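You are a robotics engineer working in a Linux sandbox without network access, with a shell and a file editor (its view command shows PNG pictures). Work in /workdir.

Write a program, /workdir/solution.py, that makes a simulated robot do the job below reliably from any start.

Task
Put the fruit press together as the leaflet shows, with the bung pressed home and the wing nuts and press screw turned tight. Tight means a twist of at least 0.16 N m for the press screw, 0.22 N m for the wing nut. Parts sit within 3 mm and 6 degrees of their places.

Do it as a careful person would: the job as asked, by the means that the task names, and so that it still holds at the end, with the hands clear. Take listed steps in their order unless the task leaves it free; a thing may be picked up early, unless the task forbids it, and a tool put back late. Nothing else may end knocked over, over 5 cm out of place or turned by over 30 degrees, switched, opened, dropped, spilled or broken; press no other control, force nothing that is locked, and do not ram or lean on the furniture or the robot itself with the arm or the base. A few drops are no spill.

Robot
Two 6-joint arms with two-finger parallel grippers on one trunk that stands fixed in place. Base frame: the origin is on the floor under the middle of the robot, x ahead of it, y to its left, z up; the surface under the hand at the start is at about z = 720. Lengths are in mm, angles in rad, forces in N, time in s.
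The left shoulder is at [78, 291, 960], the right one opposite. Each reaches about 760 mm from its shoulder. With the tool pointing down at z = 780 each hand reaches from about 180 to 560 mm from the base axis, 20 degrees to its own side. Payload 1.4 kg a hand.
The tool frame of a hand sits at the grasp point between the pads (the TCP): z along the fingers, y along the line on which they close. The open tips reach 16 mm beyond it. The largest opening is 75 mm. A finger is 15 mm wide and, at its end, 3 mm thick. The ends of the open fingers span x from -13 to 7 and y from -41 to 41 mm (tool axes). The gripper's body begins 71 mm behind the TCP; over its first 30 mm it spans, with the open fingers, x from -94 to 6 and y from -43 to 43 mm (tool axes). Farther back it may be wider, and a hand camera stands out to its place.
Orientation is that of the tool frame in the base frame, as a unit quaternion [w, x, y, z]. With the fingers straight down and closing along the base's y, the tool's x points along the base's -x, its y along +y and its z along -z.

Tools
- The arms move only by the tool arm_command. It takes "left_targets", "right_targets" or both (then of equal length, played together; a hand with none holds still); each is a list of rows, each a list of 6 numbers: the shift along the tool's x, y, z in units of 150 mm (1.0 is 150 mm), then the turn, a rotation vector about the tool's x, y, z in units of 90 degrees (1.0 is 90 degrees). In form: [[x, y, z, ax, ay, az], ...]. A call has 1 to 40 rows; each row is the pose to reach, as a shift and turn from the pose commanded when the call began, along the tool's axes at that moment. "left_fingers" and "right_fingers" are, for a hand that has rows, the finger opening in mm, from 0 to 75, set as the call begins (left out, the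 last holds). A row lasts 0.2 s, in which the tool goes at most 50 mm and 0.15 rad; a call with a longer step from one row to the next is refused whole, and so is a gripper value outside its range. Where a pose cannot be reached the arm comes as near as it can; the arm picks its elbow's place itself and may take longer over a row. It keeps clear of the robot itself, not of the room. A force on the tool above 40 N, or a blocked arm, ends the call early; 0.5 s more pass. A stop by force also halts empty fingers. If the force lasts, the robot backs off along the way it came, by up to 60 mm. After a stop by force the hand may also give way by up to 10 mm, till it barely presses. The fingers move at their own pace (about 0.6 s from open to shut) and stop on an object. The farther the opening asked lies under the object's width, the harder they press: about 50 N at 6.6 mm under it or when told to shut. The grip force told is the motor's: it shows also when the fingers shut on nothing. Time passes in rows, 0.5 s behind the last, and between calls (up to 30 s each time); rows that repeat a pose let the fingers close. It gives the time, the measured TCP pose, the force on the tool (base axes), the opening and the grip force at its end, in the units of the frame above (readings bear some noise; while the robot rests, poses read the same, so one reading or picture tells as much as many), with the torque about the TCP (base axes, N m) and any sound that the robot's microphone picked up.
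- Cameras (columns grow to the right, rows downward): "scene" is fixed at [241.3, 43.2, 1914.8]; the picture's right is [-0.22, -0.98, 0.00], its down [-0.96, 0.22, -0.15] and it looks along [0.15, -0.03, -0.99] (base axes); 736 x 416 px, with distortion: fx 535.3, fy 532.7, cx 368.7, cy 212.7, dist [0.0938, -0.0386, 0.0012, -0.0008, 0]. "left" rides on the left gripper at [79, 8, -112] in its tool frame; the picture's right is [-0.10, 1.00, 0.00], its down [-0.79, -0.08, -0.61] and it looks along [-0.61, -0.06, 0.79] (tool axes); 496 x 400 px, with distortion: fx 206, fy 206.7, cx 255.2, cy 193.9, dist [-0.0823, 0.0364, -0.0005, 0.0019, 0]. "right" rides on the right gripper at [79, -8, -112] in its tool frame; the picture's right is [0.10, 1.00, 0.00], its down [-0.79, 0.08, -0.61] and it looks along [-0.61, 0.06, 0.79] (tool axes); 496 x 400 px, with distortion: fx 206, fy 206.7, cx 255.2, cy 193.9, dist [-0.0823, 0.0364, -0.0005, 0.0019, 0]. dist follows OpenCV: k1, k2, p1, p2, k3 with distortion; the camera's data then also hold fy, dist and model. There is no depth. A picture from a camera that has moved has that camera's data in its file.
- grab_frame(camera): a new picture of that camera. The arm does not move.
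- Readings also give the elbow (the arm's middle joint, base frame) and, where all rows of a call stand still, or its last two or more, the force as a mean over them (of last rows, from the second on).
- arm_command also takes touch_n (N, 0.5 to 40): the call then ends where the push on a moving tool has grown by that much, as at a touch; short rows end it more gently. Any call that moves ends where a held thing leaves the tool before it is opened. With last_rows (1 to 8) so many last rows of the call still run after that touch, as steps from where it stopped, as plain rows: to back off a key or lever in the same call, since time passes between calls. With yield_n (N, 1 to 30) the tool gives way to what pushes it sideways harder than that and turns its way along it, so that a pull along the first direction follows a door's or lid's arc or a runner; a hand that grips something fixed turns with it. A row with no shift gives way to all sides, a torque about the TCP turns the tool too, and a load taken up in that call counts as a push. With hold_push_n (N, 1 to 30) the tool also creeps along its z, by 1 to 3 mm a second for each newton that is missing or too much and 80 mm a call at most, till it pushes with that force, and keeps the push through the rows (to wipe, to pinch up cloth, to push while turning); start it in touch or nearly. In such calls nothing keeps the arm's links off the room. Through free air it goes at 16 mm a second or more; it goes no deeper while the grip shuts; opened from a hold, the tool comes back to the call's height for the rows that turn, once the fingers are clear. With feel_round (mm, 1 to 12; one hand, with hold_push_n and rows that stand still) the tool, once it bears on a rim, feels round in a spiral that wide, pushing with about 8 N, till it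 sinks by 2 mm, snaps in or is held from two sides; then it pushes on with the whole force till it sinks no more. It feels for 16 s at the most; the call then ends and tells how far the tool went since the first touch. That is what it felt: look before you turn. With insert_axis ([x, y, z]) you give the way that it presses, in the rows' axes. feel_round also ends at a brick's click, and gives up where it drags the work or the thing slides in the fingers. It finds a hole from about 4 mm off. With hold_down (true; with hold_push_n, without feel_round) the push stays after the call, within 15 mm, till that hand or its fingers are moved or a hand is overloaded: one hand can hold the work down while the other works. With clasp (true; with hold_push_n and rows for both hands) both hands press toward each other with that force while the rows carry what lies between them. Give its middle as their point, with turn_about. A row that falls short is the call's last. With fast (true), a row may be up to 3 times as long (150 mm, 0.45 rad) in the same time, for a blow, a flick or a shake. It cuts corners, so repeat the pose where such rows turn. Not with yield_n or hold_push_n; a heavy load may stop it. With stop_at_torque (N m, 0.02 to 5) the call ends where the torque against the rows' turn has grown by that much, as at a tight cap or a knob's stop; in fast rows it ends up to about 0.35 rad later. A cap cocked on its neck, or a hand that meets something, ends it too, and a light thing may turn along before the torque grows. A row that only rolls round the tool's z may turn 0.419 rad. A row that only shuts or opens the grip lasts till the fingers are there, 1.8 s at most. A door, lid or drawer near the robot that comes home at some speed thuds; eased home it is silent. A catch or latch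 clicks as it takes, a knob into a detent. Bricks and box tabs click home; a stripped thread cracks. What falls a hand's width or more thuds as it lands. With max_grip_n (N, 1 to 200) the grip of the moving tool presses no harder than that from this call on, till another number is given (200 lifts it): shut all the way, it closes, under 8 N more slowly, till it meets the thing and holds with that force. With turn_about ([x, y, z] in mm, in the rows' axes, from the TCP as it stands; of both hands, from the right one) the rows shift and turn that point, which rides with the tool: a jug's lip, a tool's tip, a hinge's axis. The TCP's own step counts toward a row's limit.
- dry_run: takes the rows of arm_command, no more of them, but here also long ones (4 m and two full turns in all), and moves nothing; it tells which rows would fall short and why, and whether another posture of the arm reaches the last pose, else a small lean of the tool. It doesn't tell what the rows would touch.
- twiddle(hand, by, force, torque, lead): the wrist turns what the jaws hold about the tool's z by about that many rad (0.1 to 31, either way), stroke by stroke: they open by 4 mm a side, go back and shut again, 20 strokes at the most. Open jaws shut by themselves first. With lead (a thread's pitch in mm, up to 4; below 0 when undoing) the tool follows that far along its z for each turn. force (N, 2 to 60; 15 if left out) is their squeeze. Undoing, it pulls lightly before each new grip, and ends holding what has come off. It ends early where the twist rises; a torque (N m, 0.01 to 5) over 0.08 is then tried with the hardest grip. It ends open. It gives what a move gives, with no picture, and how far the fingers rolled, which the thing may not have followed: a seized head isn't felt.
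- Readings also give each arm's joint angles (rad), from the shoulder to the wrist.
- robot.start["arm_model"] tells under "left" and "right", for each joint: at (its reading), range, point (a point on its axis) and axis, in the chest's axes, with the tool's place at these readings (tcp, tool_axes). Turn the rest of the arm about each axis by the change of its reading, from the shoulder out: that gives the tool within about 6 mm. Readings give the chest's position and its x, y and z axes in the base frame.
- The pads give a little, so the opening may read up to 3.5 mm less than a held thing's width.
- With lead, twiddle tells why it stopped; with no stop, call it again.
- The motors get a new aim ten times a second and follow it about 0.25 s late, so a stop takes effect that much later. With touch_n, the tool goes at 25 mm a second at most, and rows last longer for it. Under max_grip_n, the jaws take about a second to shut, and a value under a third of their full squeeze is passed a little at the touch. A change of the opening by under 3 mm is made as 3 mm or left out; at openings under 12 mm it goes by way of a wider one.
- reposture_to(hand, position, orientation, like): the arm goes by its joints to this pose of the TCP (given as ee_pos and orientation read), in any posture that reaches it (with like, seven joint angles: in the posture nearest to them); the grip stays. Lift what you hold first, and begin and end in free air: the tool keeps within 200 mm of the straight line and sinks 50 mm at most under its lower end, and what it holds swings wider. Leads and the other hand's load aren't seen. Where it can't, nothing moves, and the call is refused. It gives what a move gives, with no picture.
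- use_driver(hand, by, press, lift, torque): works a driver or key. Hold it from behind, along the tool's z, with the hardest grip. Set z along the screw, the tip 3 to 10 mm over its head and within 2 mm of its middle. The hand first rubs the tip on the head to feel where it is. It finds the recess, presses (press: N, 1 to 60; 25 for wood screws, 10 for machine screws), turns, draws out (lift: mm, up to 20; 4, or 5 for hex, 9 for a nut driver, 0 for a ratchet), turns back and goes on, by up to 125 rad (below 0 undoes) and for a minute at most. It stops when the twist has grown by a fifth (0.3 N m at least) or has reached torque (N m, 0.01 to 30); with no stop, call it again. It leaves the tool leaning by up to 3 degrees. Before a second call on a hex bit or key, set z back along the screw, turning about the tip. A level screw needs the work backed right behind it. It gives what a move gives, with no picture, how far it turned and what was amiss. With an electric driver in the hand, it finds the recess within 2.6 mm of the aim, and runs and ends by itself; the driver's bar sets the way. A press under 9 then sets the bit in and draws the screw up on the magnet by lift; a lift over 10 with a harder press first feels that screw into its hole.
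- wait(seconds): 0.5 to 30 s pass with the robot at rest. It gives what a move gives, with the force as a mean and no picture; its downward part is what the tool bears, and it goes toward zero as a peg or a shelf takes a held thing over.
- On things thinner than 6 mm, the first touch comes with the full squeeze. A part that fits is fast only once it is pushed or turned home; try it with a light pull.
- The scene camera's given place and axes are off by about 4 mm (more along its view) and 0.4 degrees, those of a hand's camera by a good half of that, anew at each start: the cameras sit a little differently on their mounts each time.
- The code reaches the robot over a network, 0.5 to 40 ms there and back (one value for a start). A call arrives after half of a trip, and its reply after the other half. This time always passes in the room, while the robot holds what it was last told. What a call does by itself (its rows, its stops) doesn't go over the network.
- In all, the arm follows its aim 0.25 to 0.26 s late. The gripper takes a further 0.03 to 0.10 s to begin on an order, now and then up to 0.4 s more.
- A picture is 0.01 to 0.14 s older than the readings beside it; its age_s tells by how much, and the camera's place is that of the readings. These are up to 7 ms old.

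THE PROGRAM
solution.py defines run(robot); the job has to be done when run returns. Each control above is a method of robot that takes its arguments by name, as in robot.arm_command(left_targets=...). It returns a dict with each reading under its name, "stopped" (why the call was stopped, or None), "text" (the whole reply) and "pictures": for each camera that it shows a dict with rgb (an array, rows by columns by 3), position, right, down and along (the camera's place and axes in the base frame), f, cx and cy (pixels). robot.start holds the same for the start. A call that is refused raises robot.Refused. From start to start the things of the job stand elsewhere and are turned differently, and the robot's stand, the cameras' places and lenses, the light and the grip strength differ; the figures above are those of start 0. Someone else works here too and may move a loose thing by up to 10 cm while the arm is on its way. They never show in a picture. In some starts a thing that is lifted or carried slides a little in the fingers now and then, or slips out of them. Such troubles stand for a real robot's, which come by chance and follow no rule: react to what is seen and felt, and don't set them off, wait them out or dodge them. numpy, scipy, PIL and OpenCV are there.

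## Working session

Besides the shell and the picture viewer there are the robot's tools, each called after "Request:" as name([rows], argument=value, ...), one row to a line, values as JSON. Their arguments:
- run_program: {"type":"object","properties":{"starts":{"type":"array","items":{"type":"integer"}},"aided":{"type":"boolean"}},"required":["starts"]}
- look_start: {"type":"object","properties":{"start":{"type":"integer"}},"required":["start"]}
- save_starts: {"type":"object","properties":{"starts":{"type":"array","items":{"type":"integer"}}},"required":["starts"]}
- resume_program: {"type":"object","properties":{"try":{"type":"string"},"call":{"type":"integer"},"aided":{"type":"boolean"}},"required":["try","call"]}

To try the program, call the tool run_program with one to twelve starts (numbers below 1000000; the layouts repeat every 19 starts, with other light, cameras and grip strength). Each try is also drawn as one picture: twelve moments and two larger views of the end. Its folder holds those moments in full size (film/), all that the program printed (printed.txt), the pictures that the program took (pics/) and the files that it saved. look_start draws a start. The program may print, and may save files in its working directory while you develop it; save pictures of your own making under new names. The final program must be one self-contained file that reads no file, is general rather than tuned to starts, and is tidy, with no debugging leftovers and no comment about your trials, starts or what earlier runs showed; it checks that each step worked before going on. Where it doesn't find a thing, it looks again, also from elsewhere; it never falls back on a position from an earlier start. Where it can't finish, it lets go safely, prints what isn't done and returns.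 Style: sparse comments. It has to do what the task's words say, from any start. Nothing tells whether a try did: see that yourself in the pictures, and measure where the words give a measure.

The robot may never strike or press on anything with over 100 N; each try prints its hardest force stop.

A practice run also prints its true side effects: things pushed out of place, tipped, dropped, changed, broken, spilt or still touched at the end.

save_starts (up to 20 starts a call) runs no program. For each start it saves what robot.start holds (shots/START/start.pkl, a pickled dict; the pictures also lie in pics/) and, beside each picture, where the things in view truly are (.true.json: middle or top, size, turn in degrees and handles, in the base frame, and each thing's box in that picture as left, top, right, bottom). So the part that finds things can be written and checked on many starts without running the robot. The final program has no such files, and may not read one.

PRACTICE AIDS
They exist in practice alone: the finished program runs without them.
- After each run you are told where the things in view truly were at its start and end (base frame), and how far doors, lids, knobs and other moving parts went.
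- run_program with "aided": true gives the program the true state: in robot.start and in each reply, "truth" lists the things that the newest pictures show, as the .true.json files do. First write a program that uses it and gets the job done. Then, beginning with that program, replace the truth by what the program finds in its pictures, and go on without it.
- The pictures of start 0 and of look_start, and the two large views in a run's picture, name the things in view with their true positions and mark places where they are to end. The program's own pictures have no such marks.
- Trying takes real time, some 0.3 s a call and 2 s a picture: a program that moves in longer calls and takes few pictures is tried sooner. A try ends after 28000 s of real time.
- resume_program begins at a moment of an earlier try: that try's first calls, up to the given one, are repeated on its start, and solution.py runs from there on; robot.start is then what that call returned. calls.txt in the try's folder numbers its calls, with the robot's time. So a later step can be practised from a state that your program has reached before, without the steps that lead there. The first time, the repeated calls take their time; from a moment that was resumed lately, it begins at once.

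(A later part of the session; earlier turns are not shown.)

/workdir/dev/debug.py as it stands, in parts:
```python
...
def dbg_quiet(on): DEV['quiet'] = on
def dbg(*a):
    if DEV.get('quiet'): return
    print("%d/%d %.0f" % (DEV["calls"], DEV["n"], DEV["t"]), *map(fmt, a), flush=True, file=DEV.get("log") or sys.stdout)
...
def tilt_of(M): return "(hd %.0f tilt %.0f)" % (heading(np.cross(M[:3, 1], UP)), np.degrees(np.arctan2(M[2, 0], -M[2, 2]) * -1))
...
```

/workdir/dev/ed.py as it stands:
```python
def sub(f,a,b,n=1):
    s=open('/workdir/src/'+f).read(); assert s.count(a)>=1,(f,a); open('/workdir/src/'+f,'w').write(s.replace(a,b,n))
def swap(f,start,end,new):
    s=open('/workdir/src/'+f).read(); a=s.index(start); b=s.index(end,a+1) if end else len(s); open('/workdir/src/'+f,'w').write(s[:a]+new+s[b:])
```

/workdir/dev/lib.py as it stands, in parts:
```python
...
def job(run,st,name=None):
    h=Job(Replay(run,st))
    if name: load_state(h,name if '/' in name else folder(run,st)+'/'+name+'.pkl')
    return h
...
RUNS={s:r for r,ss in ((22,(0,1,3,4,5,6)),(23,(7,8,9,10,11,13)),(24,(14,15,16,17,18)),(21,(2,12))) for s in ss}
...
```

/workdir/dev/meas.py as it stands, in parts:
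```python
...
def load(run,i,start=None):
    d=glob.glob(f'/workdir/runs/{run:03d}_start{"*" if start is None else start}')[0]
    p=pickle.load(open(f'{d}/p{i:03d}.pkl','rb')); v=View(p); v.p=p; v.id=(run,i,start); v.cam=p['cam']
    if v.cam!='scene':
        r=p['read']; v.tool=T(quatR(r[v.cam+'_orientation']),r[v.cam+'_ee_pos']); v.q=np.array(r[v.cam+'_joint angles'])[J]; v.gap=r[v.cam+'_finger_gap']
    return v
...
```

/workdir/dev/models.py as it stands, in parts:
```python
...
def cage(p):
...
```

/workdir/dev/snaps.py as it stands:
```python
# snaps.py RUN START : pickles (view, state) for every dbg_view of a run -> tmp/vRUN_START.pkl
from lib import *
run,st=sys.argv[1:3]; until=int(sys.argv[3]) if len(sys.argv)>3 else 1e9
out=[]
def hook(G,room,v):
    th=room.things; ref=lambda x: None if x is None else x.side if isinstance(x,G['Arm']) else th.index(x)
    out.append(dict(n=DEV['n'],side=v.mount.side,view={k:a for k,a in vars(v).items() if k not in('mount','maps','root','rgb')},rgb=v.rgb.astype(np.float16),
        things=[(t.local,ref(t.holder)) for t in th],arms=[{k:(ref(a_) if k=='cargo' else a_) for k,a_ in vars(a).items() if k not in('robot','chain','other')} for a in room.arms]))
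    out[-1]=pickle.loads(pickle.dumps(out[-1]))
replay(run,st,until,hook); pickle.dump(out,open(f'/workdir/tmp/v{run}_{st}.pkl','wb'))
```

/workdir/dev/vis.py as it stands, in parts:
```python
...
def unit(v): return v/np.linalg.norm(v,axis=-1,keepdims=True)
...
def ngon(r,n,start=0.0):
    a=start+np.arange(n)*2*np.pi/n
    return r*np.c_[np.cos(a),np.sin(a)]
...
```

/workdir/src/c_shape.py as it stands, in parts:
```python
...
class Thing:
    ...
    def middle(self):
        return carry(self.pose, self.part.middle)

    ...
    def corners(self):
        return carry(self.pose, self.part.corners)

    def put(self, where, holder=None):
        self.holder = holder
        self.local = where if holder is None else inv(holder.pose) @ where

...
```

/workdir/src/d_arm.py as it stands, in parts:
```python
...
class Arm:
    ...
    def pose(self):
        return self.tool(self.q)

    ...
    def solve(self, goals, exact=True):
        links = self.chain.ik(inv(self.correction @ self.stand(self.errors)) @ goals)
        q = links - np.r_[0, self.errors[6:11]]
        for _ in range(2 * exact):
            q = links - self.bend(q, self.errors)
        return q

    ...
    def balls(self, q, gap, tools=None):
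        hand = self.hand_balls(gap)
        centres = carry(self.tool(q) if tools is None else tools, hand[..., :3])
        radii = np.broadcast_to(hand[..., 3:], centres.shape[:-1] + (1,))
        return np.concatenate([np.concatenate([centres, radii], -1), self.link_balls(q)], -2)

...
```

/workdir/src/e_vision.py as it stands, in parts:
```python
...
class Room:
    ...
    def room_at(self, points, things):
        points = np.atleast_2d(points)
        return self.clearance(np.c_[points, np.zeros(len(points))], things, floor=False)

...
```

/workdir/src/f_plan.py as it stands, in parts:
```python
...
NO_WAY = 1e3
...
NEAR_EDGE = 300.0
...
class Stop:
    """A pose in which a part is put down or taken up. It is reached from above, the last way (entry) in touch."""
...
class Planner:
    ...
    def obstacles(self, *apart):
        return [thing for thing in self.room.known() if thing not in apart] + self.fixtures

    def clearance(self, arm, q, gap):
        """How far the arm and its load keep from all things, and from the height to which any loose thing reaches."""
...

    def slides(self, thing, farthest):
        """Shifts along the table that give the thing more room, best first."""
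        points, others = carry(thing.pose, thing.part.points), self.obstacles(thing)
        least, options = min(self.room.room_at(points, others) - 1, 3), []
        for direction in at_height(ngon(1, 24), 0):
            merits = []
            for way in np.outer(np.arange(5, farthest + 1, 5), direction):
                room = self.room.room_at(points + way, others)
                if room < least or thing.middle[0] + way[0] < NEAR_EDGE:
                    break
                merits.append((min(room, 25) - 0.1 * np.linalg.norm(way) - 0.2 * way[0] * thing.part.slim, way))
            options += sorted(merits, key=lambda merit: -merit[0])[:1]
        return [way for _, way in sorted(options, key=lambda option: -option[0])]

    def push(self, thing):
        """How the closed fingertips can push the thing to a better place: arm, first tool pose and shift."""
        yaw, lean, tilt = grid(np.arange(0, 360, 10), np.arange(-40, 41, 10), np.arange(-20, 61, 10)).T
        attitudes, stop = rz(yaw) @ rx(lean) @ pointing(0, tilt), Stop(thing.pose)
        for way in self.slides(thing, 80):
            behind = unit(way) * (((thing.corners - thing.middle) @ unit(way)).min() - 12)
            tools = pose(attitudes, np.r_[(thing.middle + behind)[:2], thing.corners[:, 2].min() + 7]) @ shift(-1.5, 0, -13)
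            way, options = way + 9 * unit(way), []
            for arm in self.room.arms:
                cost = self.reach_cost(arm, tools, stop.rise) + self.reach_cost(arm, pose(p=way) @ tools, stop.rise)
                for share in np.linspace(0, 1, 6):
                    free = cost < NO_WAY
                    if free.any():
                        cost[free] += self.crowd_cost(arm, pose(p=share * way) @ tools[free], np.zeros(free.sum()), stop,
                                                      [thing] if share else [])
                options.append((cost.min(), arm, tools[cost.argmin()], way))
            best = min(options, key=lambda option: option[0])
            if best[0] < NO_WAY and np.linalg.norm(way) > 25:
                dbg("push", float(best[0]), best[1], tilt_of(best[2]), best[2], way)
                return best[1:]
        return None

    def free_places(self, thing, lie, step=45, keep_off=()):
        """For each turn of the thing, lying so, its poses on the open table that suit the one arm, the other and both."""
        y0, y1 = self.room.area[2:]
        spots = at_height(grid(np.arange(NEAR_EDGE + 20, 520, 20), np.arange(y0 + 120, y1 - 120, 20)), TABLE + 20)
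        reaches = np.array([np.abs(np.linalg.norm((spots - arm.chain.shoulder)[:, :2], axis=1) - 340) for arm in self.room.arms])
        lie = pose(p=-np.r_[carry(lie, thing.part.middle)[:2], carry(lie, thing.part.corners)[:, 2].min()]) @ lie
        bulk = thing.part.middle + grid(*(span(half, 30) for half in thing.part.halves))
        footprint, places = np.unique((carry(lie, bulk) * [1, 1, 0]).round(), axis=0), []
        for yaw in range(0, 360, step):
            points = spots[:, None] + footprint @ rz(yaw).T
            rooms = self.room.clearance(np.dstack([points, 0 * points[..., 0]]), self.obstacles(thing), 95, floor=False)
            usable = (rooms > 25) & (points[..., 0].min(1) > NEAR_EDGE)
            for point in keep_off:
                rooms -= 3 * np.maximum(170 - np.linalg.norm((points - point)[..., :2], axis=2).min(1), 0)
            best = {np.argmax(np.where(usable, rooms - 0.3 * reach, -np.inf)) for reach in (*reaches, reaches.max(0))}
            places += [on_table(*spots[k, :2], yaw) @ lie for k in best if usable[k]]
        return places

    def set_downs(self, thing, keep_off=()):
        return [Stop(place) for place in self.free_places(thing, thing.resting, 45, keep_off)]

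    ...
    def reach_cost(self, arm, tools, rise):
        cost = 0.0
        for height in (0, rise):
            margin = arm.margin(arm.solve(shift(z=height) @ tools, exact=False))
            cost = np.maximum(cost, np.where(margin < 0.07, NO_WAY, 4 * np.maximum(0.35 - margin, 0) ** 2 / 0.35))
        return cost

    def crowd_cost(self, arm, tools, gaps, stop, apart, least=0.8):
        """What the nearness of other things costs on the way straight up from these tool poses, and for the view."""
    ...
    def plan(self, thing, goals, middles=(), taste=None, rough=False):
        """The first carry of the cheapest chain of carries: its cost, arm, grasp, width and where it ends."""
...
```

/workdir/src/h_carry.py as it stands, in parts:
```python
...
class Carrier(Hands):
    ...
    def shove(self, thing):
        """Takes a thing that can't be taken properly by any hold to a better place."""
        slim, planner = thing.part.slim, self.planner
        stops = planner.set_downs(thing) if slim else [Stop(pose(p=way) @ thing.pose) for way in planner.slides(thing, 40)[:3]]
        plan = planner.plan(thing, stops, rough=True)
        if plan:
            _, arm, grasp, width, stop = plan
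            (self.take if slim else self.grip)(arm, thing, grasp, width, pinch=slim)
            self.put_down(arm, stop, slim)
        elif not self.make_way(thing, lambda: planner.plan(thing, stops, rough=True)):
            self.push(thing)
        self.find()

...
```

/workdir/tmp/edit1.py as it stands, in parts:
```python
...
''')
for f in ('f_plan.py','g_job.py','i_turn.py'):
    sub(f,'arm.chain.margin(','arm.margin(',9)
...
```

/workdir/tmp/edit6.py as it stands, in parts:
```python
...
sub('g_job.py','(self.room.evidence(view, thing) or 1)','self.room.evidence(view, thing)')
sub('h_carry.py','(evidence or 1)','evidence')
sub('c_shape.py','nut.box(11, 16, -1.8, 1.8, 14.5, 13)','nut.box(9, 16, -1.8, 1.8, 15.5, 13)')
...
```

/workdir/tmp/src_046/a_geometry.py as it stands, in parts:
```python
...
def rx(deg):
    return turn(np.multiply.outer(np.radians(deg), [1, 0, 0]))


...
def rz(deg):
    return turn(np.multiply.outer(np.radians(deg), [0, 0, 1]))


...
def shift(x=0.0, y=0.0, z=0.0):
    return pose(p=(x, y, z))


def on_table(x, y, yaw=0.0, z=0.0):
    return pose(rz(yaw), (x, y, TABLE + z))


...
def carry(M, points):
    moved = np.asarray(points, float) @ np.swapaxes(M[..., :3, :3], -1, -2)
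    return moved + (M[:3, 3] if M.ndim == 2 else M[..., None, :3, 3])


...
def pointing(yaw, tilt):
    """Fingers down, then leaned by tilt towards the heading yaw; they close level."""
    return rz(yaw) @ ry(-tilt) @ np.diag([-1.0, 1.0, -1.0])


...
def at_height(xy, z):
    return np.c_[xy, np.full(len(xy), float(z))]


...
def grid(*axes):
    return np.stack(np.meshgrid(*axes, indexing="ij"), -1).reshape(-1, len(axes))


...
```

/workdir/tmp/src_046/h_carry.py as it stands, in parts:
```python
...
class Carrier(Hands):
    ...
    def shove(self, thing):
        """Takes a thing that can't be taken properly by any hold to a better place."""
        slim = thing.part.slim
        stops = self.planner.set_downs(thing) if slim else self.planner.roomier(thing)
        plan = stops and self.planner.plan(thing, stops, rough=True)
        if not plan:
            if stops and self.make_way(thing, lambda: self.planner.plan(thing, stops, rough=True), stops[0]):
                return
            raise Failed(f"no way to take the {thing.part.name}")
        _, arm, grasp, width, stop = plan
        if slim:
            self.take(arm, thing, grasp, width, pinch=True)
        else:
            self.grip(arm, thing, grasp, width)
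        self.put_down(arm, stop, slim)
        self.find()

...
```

```bash
cd /workdir/dev; cat > t61.py <<'E'
from lib import *
st=17; h=job(RUNS[st],st,'/workdir/tmp/survey%d.pkl'%st); t0=time.time(); P=h.planner; thing=h.bung
dbg(thing, thing.middle)
yaw, lean, tilt = grid(np.arange(0, 360, 10), np.arange(-60, 61, 10), np.arange(-20, 66, 5)).T
att = rz(yaw) @ rx(lean) @ pointing(0, tilt)
for p in ([590,106,726],[597,106,726],[597,50,726],[603,50,726],[600,78,726],[606,78,726],[612,78,726],[600,20,726],[600,78,736]):
    tools=pose(att,p)@shift(-1.5,0,-13)
    for arm in h.arms:
        ok=np.flatnonzero(P.reach_cost(arm,tools,135)<NO_WAY)
        if not len(ok): print(p,arm.side,'no reach'); continue
        B=arm.balls(arm.solve(tools[ok],exact=False),np.zeros(len(ok)),tools[ok]); B=np.delete(B,np.s_[-13:-8],1)
        c=h.room.clearance(B,[h.base],20); c2=h.room.clearance(B,P.obstacles(thing),20); k=c.argmax(); j=c2.argmax()
        print(p,arm.side,len(ok),'base only %.1f'%c[k],(c>.8).sum(),yaw[ok[k]],lean[ok[k]],tilt[ok[k]],'all %.1f'%c2[j],(c2>.8).sum(),yaw[ok[j]],lean[ok[j]],tilt[ok[j]])
E
python3 t61.py; grep -h bung /workdir/shots/17/pics/*.true.json | head -3; python3 - <<'E'
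import json,glob
for f in glob.glob('/workdir/shots/17/pics/*.true.json'):
    d=json.load(open(f)); L=d if isinstance(d,list) else d.get('things',d)
    print([t for t in L if 'bung' in t['name']])
E
```

```text
25/11 40 bung[594.3 62.7 729.0 yaw 10.5 slant 89.8] [593.25  78.42 729.03]
[590, 106, 726] left 2201 base only 2.6 72 20 -60 0 all 1.2 1 350 -30 20
[590, 106, 726] right 1110 base only -6.9 0 90 -40 30 all -6.9 0 90 -40 30
[597, 106, 726] left 2136 base only 2.7 103 50 -20 0 all 2.6 16 30 -30 0
[597, 106, 726] right 1043 base only -6.3 0 120 -40 15 all -6.3 0 120 -40 15
[597, 50, 726] left 1922 base only -3.6 0 20 -50 -5 all -3.6 0 20 -50 -5
[597, 50, 726] right 1408 base only 1.0 1 20 60 30 all -1.9 0 40 50 45
[603, 50, 726] left 1868 base only 1.4 1 10 -50 5 all 1.4 1 10 -50 5
[603, 50, 726] right 1353 base only 2.2 4 330 50 -5 all 2.1 2 340 50 5
[600, 78, 726] left 2018 base only 2.1 10 30 -40 -5 all 2.1 5 30 -40 -5
[600, 78, 726] right 1198 base only -5.3 0 0 60 15 all -5.3 0 0 60 15
[606, 78, 726] left 1955 base only 2.5 31 30 -50 0 all 2.5 18 30 -40 0
[606, 78, 726] right 1136 base only -1.2 0 340 60 0 all -1.2 0 340 60 0
[612, 78, 726] left 1908 base only 2.6 54 40 -30 0 all 2.6 35 40 -30 0
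[612, 78, 726] right 1085 base only -0.4 0 350 60 10 all -0.4 0 350 60 10
[600, 20, 726] left 1752 base only -3.8 0 0 -60 10 all -3.8 0 0 -60 10
[600, 20, 726] right 1550 base only 2.6 51 340 60 0 all 2.6 14 310 30 0
[600, 78, 736] left 1995 base only 6.4 44 330 -60 35 all 3.5 8 30 -40 -5
[600, 78, 736] right 1178 base only -3.1 0 0 60 15 all -3.1 0 0 60 15
[]
[]
[]
```

```bash
cd /workdir; PYTHONPATH=dev python3 - <<'E'
from ed import *
swap('f_plan.py','    def slides(self, thing, farthest):','    def free_places(','''    def slides(self, thing, farthest):
        """For each direction, the shifts along the table that are open to the thing, with the room that they gain."""
        points, others = carry(thing.pose, thing.part.points), self.obstacles(thing)
        first = self.room.room_at(points, others)
        for direction in at_height(ngon(1, 24), 0):
            steps = []
            for way in np.outer(np.arange(8, farthest + 1, 8), direction):
                room = self.room.room_at(points + way, others)
                if room < min(first - 1, 3) or thing.middle[0] + way[0] < NEAR_EDGE:
                    break
                steps.append((min(room, 25) - first - 0.1 * np.linalg.norm(way), way))
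            if steps:
                yield steps

    def roomier(self, thing):
        """Places close by with more room, to which the thing can be slid."""
        steps = sorted(itertools.chain(*self.slides(thing, 40)), key=lambda step: -step[0])
        return [Stop(pose(p=way) @ thing.pose) for _, way in steps[:3]]

    def push(self, thing):
        """How the closed fingertips can push the thing to more room: arm, first tool pose and shift."""
        yaw, lean, tilt = grid(np.arange(0, 360, 10), np.arange(-50, 51, 10), np.arange(-20, 61, 5)).T
        attitudes, stop, best = rz(yaw) @ rx(lean) @ pointing(0, tilt), Stop(thing.pose), (0, None)
        for steps, arm in itertools.product(self.slides(thing, 80), self.room.arms):
            ahead = unit(steps[0][1])
            start = thing.middle + ahead * (((thing.corners - thing.middle) @ ahead).min() - 12)
            tools = pose(attitudes, np.r_[start[:2], thing.corners[:, 2].min() + 7]) @ shift(-1.5, 0, -13)
            for gain, way in [(0, -8 * ahead), (0, 0 * ahead), *steps]:
                moved = pose(p=way + 8 * ahead) @ tools
                cost = self.reach_cost(arm, moved, stop.rise)
                free = cost < NO_WAY
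                if free.any():
                    cost[free] += self.crowd_cost(arm, moved[free], np.zeros(free.sum()), stop, [thing] * (way @ ahead >= 0))
                if cost.min() >= NO_WAY:
                    break
                if gain > best[0]:
                    best = gain, (arm, tools[cost.argmin()], way + 8 * ahead)
                tools = tools[cost < NO_WAY]
        dbg("push", best[0], *best[1] or ())
        return best[1]

''')
sub('h_carry.py','[Stop(pose(p=way) @ thing.pose) for way in planner.slides(thing, 40)[:3]]','planner.roomier(thing)')
E
cd dev; cat > t61.py <<'E'
from lib import *
st=17; h=job(RUNS[st],st,'/workdir/tmp/survey%d.pkl'%st); t0=time.time(); P=h.planner
for _ in range(4):
    r=P.push(h.bung); print(time.time()-t0)
    if not r: break
    h.bung.put(pose(p=r[2]-6*unit(r[2]))@h.bung.pose); dbg(h.bung,h.bung.middle,tilt_of(r[1]))
    if P.plan(h.bung,P.set_downs(h.bung),rough=True): break
print('--')
p0=h.bung.pose
for x,y in ((600,45),(605,30),(610,45),(615,60),(620,60),(600,20)):
    row=[]
    for yaw in (0,30,60,90,120,150):
        h.bung.put(on_table(x,y,yaw)@h.bung.part.rests[0][0]); dbg_quiet(True)
        row.append('x' if h.room.room_at(carry(h.bung.pose,h.bung.part.points),[h.base])<0 else 'P' if P.plan(h.bung,P.set_downs(h.bung),rough=True) else 'p' if P.push(h.bung) else '-')
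    print(x,y,row)
E
python3 t61.py
```

```text
Traceback (most recent call last):
  File "/workdir/dev/t61.py", line 4, in <module>
    r=P.push(h.bung); print(time.time()-t0)
  File "/workdir/src/f_plan.py", line 172, in push
    cost[free] += self.crowd_cost(arm, moved[free], np.zeros(free.sum()), stop, [thing] * (way @ ahead >= 0))
                                                                                ~~~~~~~~^~~~~~~~~~~~~~~~~~~~
TypeError: can't multiply sequence by non-int of type 'numpy.bool'
```

```bash
cd /workdir; PYTHONPATH=dev python3 - <<'E'
from ed import *
sub('f_plan.py','''                free = cost < NO_WAY
                if free.any():
                    cost[free] += self.crowd_cost(arm, moved[free], np.zeros(free.sum()), stop, [thing] * (way @ ahead >= 0))
''','''                free, touched = cost < NO_WAY, [thing] if way @ ahead >= 0 else []
                if free.any():
                    cost[free] += self.crowd_cost(arm, moved[free], np.zeros(free.sum()), stop, touched)
''')
E
cd dev; time python3 t61.py
```

```text
25/11 40 push 0
6.393440246582031
--
600 45 ['-', 'p', 'p', 'p', 'p', 'x']
605 30 ['P', 'p', 'P', 'p', 'p', 'P']
610 45 ['P', 'P', 'P', 'P', 'P', 'P']
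615 60 ['P', 'P', 'P', 'P', 'P', 'P']
620 60 ['P', 'P', 'P', 'P', 'P', 'P']
600 20 ['P', 'p', 'p', 'p', 'P', 'P']
real	2m14.811s
user	2m11.760s
sys	0m3.012s
```

```bash
cd /workdir/dev; cat > t62.py <<'E'
from lib import *
st=17; h=job(RUNS[st],st,'/workdir/tmp/survey%d.pkl'%st); t0=time.time(); P=h.planner
h.cage.local=None
print([(s[-1][1].round(),round(s[-1][0],1)) for s in P.slides(h.bung,80)], h.room.room_at(carry(h.bung.pose,h.bung.part.points),[h.base]))
for _ in range(4):
    r=P.push(h.bung); print(time.time()-t0)
    if not r: break
    h.bung.put(pose(p=r[2]-4*unit(r[2]))@h.bung.pose); dbg(h.bung,h.bung.middle,tilt_of(r[1]))
    if P.plan(h.bung,P.set_downs(h.bung),rough=True): break
E
time python3 t62.py; grep -rh "bung" /workdir/runs/024_start17/*.txt | head -5 | cut -c1-200
```

```text
[(array([80.,  0.,  0.]), np.float64(-3.1)), (array([77., 21.,  0.]), np.float64(-2.5)), (array([69., 40.,  0.]), np.float64(2.7)), (array([57., 57.,  0.]), np.float64(13.1)), (array([40., 69.,  0.]), np.float64(15.9)), (array([21., 77.,  0.]), np.float64(15.9)), (array([ 0., 80.,  0.]), np.float64(15.9)), (array([-0., -8.,  0.]), np.float64(-0.8)), (array([ 21., -77.,   0.]), np.float64(15.9)), (array([ 40., -69.,   0.]), np.float64(15.9)), (array([ 57., -57.,   0.]), np.float64(15.9)), (array([ 69., -40.,   0.]), np.float64(10.0)), (array([ 77., -21.,   0.]), np.float64(1.0))] 1.119612350129671
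25/11 40 push 1.26 left [585.3 116.8 735.2 yaw 150.8 slant 123.8] [  4.14 -15.45   0.  ]
6.744587421417236
25/11 40 bung[597.4 51.1 729.0 yaw 10.5 slant 89.8] [596.36  66.83 729.03] (hd -60 tilt 50)
25/11 40 push 0
14.074615240097046
25/11 40   try bung[599.4 90.5 728.9 yaw 134.3 slant 90.0] 0.31
25/11 40   try bung[750.3 408.1 728.9 yaw 1.4 slant 90.0] 0.23
25/11 40   try bung[418.5 -451.2 729.0 yaw -173.7 slant 90.0] 0.12
25/11 40   try bung[217.1 188.6 729.0 yaw 4.0 slant 90.0] 0.27
25/11 40   try bung[545.1 -445.0 728.9 yaw 84.9 slant 90.0] 0.24
real	0m14.434s
user	0m13.863s
sys	0m0.564s
```

```bash
cd /workdir; ls; wc -l src/*.py; cat build.sh; ls runs | tail -20
```

```text
L
__pycache__
build.sh
dev
exp
pics
runs
shots
solution.py
src
start0
tmp
   145 src/a_geometry.py
    82 src/b_kinematics.py
   343 src/c_shape.py
   273 src/d_arm.py
   460 src/e_vision.py
   301 src/f_plan.py
   277 src/g_job.py
   334 src/h_carry.py
   205 src/i_turn.py
   191 src/j_steps.py
  2611 total
#!/bin/bash
# ./build.sh final | ./build.sh EXPERIMENT
cd /workdir
if [ "$1" = final ]; then cat src/*.py | grep -v '^ *dbg' > solution.py; else cat src/*.py dev/debug.py exp/$1.py > solution.py; fi
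python3 -m py_compile solution.py && wc -l solution.py
045_start4
045_start5
045_start8
045_start9
046_start12
046_start13
046_start14
046_start18
046_start5
046_start8
047_start18
048_start0
048_start1
048_start2
048_start3
048_start4
048_start6
049_start1
050_start1
051_start2
```

```bash
cd /workdir; cat src/h_carry.py
```

```text
# ---------------------------------------------------------------- taking and putting

HOVER, SHUT = 8.0, 1.5
TIP = np.array([2.5, 0, 11.0])


class Carrier(Hands):
    def spot(self, arm, thing):
        """Looks at a thing that is to be taken, and at its neighbours."""
        room, root = self.room, thing.holder or thing
        view = self.look(arm, root)
        if thing.holder:
            room.adjust([view], {thing: spread(0.7, 0.7, 0.5, 1.5, 1.5, 2)}, reaches=(2, 1.5))
        elif len(thing.part.rests) > 1 and thing.part.small:
            room.reconsider(view, thing, 0.25)
        elif thing.part.alike:
            room.refine([view], thing)
        fit, count = room.agreement([view], thing)
        dbg("  spot", thing, fit, count, room.tint([view], thing))
        dbg_view(room, view)
        place = thing.middle
        for other in room.known():
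            if other.holder is None and other not in (self.base, self.leaflet):
                if np.linalg.norm(other.middle - place) < 130 + other.part.size and room.absent(view, other):
                    dbg("  absent", other)
                    other.lose()
        if thing.found and count > 20 and fit < 0.25:
            thing.lose()
        if self.lost():
            raise Failed(f"the {self.lost()[0].part.name} is not where it was")

    def clear_above(self, thing, tool, gap):
        """By how much the tool must rise to have its fingers just above the thing."""
        return float(np.clip(thing.corners[:, 2].max() + 10 - carry(tool, fingertips(gap))[:, 2].min(), 10, 45))

    def grip(self, arm, thing, grasp, width, pinch=False):
        """Goes down on the thing and shuts the fingers; a pinch is gentle, and of any width."""
        rise, opening = Stop(thing.pose).rise, width + (PINCH_SPARE if pinch else SPARE)
        self.trying = arm, thing.pose @ grasp
        self.travel(arm, arm.solve(shift(z=rise) @ thing.pose @ grasp), opening)
        close = self.clear_above(thing, thing.pose @ grasp, opening)
        for height in (close, 0):
            planned = thing.pose @ grasp
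            self.spot(arm, thing)
            goal = thing.pose @ grasp
            cramped = self.planner.crowd_cost(arm, goal[None], np.array([opening]), Stop(thing.pose), [thing], -0.7)
            if cramped[0] >= NO_WAY or np.abs(displacement(planned, goal) * np.repeat([1, 40], 3)).max() > 10:
                self.trying = None
                raise Failed(f"the {thing.part.name} lies otherwise")
            if not height:
                arm.settle(shift(z=close) @ goal, 1.2, TIP)
            arm.line(shift(z=height) @ goal, 20 if height else 8, free=bool(height))
        arm.settle(goal, 1.0, TIP, 2, free=False)
        dbg("  at grasp", arm.miss(goal))
        low = carry(goal, fingertips(opening))[:, 2].min() - thing.corners[:, 2].min()
        if thing.part.slim and low < 5:
            arm.follow(arm.solve(pose(p=np.outer([0.5, 1], -(low + 2) * UP)) @ goal), (TIP, -1.0 * UP), False)
            dbg("  on table", arm.miss(goal), low)
            arm.fingers(0, max_grip_n=12 if pinch else 200)
        error = offset(inv(arm.pose) @ goal) * [1, 0, 1, 0, 1, 0]
        arm.relax(0, max_grip_n=12 if pinch else 200)
        dbg("  gap", arm.gap, width, arm.miss(goal))
        if arm.gap < SHUT or not pinch and not -5 < arm.gap - width < 2.5:
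            arm.fingers(opening)
            raise Failed(f"the {thing.part.name} was missed")
        thing.hand_to(arm, nudge(error) @ inv(grasp))
        arm.cargo, arm.held_gap, arm.held_at = thing, arm.gap, arm.pose

    def take(self, arm, thing, grasp, width, pinch=False):
        aside, rise = self.planner.way_out(thing), Stop(thing.pose).rise
        self.grip(arm, thing, grasp, width, pinch)
        if aside.any():
            dbg("  aside", aside)
            arm.line(pose(p=aside) @ arm.pose, 8, free=False)
        arm.line(shift(z=rise) @ arm.pose, 15, free=False)

    def make_way(self, thing, plan):
        """Sets aside a loose part without which the plan can be made. Tells whether there was one."""
        places = {other: other.local for other in self.room.known()
                  if other.holder is None and other.part.holds and other is not thing and other not in self.waiting}
        for other in places:
            other.local = None
        best = plan()
        for other in sorted(places, key=lambda other: -other.part.size) if best else []:
            other.local = places[other]
            still = plan()
            best, other.local = still or best, other.local if still else None
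        blockers = [other for other in places if other.local is None] if best else []
        for other in places:
            other.local = places[other]
        if blockers:
            dbg("MAKE WAY", blockers[0])
            self.waiting.append(thing)
            self.place(blockers[0], self.planner.set_downs(blockers[0], [thing.middle, best[-1].where[:3, 3], self.base.middle]))
            self.waiting.pop()
        return bool(blockers)

    def push(self, thing):
        """Pushes a thing along the table with the closed fingertips. It has to be looked for afterwards."""
        plan, place, rise = self.planner.push(thing), thing.middle, Stop(thing.pose).rise
        if plan is None:
            raise Failed(f"no way to take the {thing.part.name}")
        arm, tool, way = plan
        self.travel(arm, arm.solve(shift(z=rise) @ tool), 0)
        self.spot(arm, thing)
        if np.linalg.norm(thing.middle - place) > 8:
            raise Failed(f"the {thing.part.name} lies otherwise")
        arm.line(shift(z=45) @ tool, 20)
        self.look(arm, self.base)
        arm.settle(shift(z=45) @ tool, 1.2, TIP)
        arm.line(tool, 8, free=False)
        arm.line(pose(p=way) @ tool, 5, free=False)
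        arm.line(pose(p=rise * UP - 8 * unit(way)) @ arm.pose, 12, free=False)
        thing.put(pose(p=way) @ thing.pose)
        thing.lose()

    def shove(self, thing):
        """Takes a thing that can't be taken properly by any hold to a better place."""
        slim, planner = thing.part.slim, self.planner
        stops = planner.set_downs(thing) if slim else planner.roomier(thing)
        plan = planner.plan(thing, stops, rough=True)
        if plan:
            _, arm, grasp, width, stop = plan
            (self.take if slim else self.grip)(arm, thing, grasp, width, pinch=slim)
            self.put_down(arm, stop, slim)
        elif not self.make_way(thing, lambda: planner.plan(thing, stops, rough=True)):
            self.push(thing)
        self.find()

    def put_down(self, arm, stop, lifted=True):
        """Sets down what the hand holds, however it sits in the fingers. It has to be looked for afterwards."""
        thing, goal = arm.cargo, stop.where @ inv(arm.cargo.local)
        if lifted:
            self.travel(arm, arm.solve(shift(z=stop.rise) @ goal))
        arm.line(goal, 10, free=False)
        self.release(arm, stop)
        thing.lose()

    def put_aside(self, arm):
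        """Sets down what the hand holds, in the open if it can, else where it was taken."""
        thing = arm.cargo
        taken = arm.held_at @ thing.local
        plan = self.planner.plan(thing, [Stop(place) for place in self.planner.free_places(thing, taken)])
        self.put_down(arm, plan[-1] if plan else Stop(taken))

    def inspect(self, arm, view):
        """Fits the held thing to the view. It may have slid in the fingers."""
        room, thing = self.room, arm.cargo
        before, results = thing.local, []
        drop, swing = grid(np.arange(-3, 14, 1.0), span(30, 1.5)).T
        down = unit(-arm.pose[2, :3] * [1, 0, 1])
        for slides in (None, pose(ry(swing), np.outer(drop, down))):
            thing.local = before
            if slides is not None:
                room.choose([view], thing, arm.pose @ slides @ before, 1.0)
            room.adjust([view], {thing: spread_about(arm.pose, thing.pose, x=1.2, y=1, z=1.2, ax=1, ay=4, az=1)})
            results.append((*room.agreement([view], thing), thing.local))
        fit, count, thing.local = results[int(results[1][0] > 1.15 * results[0][0] + 3 / (results[0][1] + 1))]
        dbg("  in hand", offset(thing.local @ inv(before)) * np.repeat([1, 57.3], 3), results[0][0], results[1][0], count)
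        dbg_view(room, view)

    def sight(self, arm, stop):
        """Looks at the held thing and its place together; gives the tool's pose that puts it there."""
        self.inspect(arm, self.look(arm, stop.on))
        return stop.where @ inv(arm.cargo.local)

    def approach(self, arm, stop):
        """Brings the held thing to just above the place where it enters."""
        top, above = shift(z=stop.rise) @ stop.where @ inv(arm.cargo.local), shift(z=stop.entry + HOVER)
        self.trying = arm, stop.where @ inv(arm.cargo.local)
        self.travel(arm, arm.solve(top if stop.peek is None else pose(p=stop.peek) @ top))
        goal = self.sight(arm, stop)
        if stop.peek is not None:
            arm.line(shift(z=stop.rise) @ goal, 12)
        arm.line(above @ goal, 12)
        for _ in range(3 if stop.on else 0):
            goal = self.sight(arm, stop)
            if arm.miss(above @ goal, arm.foot)[2] > HOVER - 2:
                arm.line(shift(z=HOVER + 4) @ arm.pose, 8, free=False)
            dbg("  off", arm.miss(above @ goal, arm.foot))
            near = np.linalg.norm(arm.miss(goal, arm.foot)[:2]) < 4
            arm.settle(above @ goal, 0.7, arm.foot)
            if near:
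                break
        dbg("  settled", arm.miss(above @ goal, arm.foot))
        return goal

    def wiggle(self, arm, goal, radius, push=2.0):
        """Takes the foot of the held thing round a circle, bearing down lightly."""
        turns = np.linspace(0, 2 * np.pi, 9)[:-1]
        circle = radius * np.c_[np.cos(turns), np.sin(turns), 0 * turns]
        arm.follow(arm.solve(pose(p=np.r_[circle, 0.6 * circle, [[0, 0, 0]]]) @ goal), (arm.foot, -push * UP), False)

    def lower(self, arm, goal, entry):
        """Lowers the held thing into its place, feeling round where it catches."""
        radii, drift = [1.2, 2, 2, 3, 3, 4, 2.5, 1.5], np.zeros(3)
        left = -arm.miss(goal, arm.foot)[2]
        if not entry:
            arm.line(goal, 5, free=False)
            return arm.follow(arm.solve(pose(p=np.outer([-2, -4, -6], UP)) @ goal), (arm.foot, -0.5 * UP), False, 2)
        while left > 2.5:
            if np.linalg.norm(arm.miss(goal, arm.foot)[:2]) > 7:
                raise Failed(f"the {arm.cargo.part.name} went astray")
            height = max(left - (HOVER + 10 if left > entry else 20), -2)
            arm.line(pose(p=drift + height * UP) @ goal, 5 if left > entry else 8, free=False)
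            left = -arm.miss(goal, arm.foot)[2]
            dbg("  lower", height, arm.miss(goal, arm.foot), arm.force)
            caught = left
            while left > max(height, 0) + 3.2 and left > caught - 4:
                if not radii:
                    raise Failed(f"the {arm.cargo.part.name} doesn't go in")
                if left > entry - 4:
                    drift[:2] = np.clip(drift + 0.6 * arm.miss(goal, arm.foot), -6, 6)[:2]
                self.wiggle(arm, pose(p=drift + max(left - 4, -2) * UP) @ goal, radii.pop(0))
                left = -arm.miss(goal, arm.foot)[2]
                dbg("  wiggle", arm.miss(goal, arm.foot), arm.force)
            if height < 0 and left < 3.2:
                return
            drift[:] = 0

    def back_out(self, arm, thing):
        """Draws the open fingers out from under the thing, if they are there."""
        hand, back = arm.balls(arm.q, arm.gap)[:-13], -unit(arm.pose[:3, 2] * [1, 1, 0])
        lifts = np.outer(np.arange(0, 40, 3), [0, 0, 1, 0])[:, None]
        for distance in range(0, 60, 3):
            room = self.room.clearance(hand + lifts + np.r_[distance * back, 0], [thing], floor=False).min()
            if room > (7 if distance else -2.5):
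                break
        if distance:
            dbg("  back out", distance)
            arm.line(pose(p=distance * back) @ arm.pose, 6, free=False)

    def release(self, arm, stop, sure=False):
        """Lets go and, unless sure of it, looks whether the thing sits in its seat."""
        thing = arm.cargo
        arm.relax()
        arm.cargo, aside = None, (thing.pose - stop.where)[:3, 3] * [1, 1, 0] * (stop.on is None)
        thing.put(pose(p=aside) @ (stop.where if stop.lands is None else stop.lands), stop.on)
        arm.fingers(arm.gap + stop.spare + 1.5)
        self.back_out(arm, thing)
        top = shift(z=stop.rise) @ arm.pose
        arm.line(shift(z=self.clear_above(thing, arm.pose, arm.gap) + 8) @ arm.pose, 8, free=False)
        if stop.on and not sure:
            self.check(self.look(arm, stop.on), thing, stop.entry)
        arm.line(top, 20, free=False)

    def empty_hands(self, keep=None):
        """Puts back what the hands hold, but for the thing to keep."""
        for arm in self.arms:
            if arm.cargo not in (None, keep):
                self.put_aside(arm)
                self.find()

    def bring(self, thing, goals, middles=(), taste=None):
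        """Carries the thing to just above one of the goals, if need be putting it down to take it anew."""
        self.empty_hands(thing)
        for _ in range(7):
            self.need(thing)
            plan = self.planner.plan(thing, goals, middles, taste)
            if plan is None:
                if thing.holder in self.arms:
                    self.empty_hands()
                elif not self.make_way(thing, lambda: self.planner.plan(thing, goals, middles, taste)):
                    self.shove(thing)
                continue
            _, arm, grasp, width, stop = plan
            if arm.cargo is None:
                self.take(arm, thing, grasp, width)
            goal = self.approach(arm, stop)
            if stop in goals:
                return arm, stop, goal
            self.lower(arm, goal, stop.entry)
            self.release(arm, stop)
        raise Failed(f"the {thing.part.name} can't be taken the right way")

    def place(self, thing, goals, middles=(), taste=None):
        if any(goal.holds(thing) for goal in goals):
            return
        arm, stop, goal = self.bring(thing, goals, middles, taste)
        self.lower(arm, goal, stop.entry)
        self.release(arm, stop)

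    def check(self, view, thing, entry):
        """Makes sure that a thing sits in its place, and not above or beside it."""
        room, seat, results = self.room, thing.pose, []
        for shifts in ([[0, 0, 0]], np.outer(np.arange(5, entry + 12, 1.5), UP)):
            room.choose([view], thing, pose(p=shifts) @ seat, 1.0)
            room.adjust([view], {thing: spread(0.7, 0.7, 1.5, 1.5, 1.5, 1)})
            results.append((*room.agreement([view], thing), room.evidence(view, thing), thing.pose))
            dbg("PLACED", thing, offset(inv(seat) @ thing.pose) * np.repeat([1, 57.3], 3), *room.agreement([view], thing))
            thing.put(seat, thing.holder)
        dbg_view(room, view)
        _, _, evidence, where = results[int(results[1][0] > 1.15 * results[0][0] + 3 / (results[0][1] + 1))]
        if evidence < 0.4:
            thing.lose()
            raise Failed(f"the {thing.part.name} is not in its place")
        if where[2, 3] > seat[2, 3] + 4:
            thing.put(where, thing.holder)
            raise Failed(f"the {thing.part.name} is not seated")

    def withdraw(self):
        """After a mishap: takes the hands straight up, and puts back what has turned in the fingers."""
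        for arm in self.arms:
            low = carry(arm.pose, fingertips(arm.gap))[:, 2].min()
            if arm.cargo and arm.gap < SHUT:
                arm.cargo.lose()
                arm.cargo = None
            if not arm.cargo and arm.gap > SHUT and arm.squeeze > 5:
                arm.relax(arm.gap + 12)
            if arm.cargo:
                low = min(low, arm.cargo.corners[:, 2].min())
            if low < ABOVE_ALL - 10:
                arm.line(shift(z=ABOVE_ALL - low) @ arm.pose, 15, free=False)
            if arm.cargo and abs(arm.gap - arm.held_gap) > 4:
                self.put_aside(arm)

    def attempt(self, step, *details):
        """Does a step; after a mishap, again and by preference in another way."""
        self.planner.shunned = []
        for tries_left in range(14, -1, -1):
            try:
                self.trying, self.waiting = None, []
                self.withdraw()
                self.find()
                return step(*details)
            except Failed as why:
                dbg("FAILED", why)
                self.planner.shunned += [self.trying] if self.trying else []
                for thing in self.room.things:
                    thing.sought = False
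                if not tries_left:
                    raise
```

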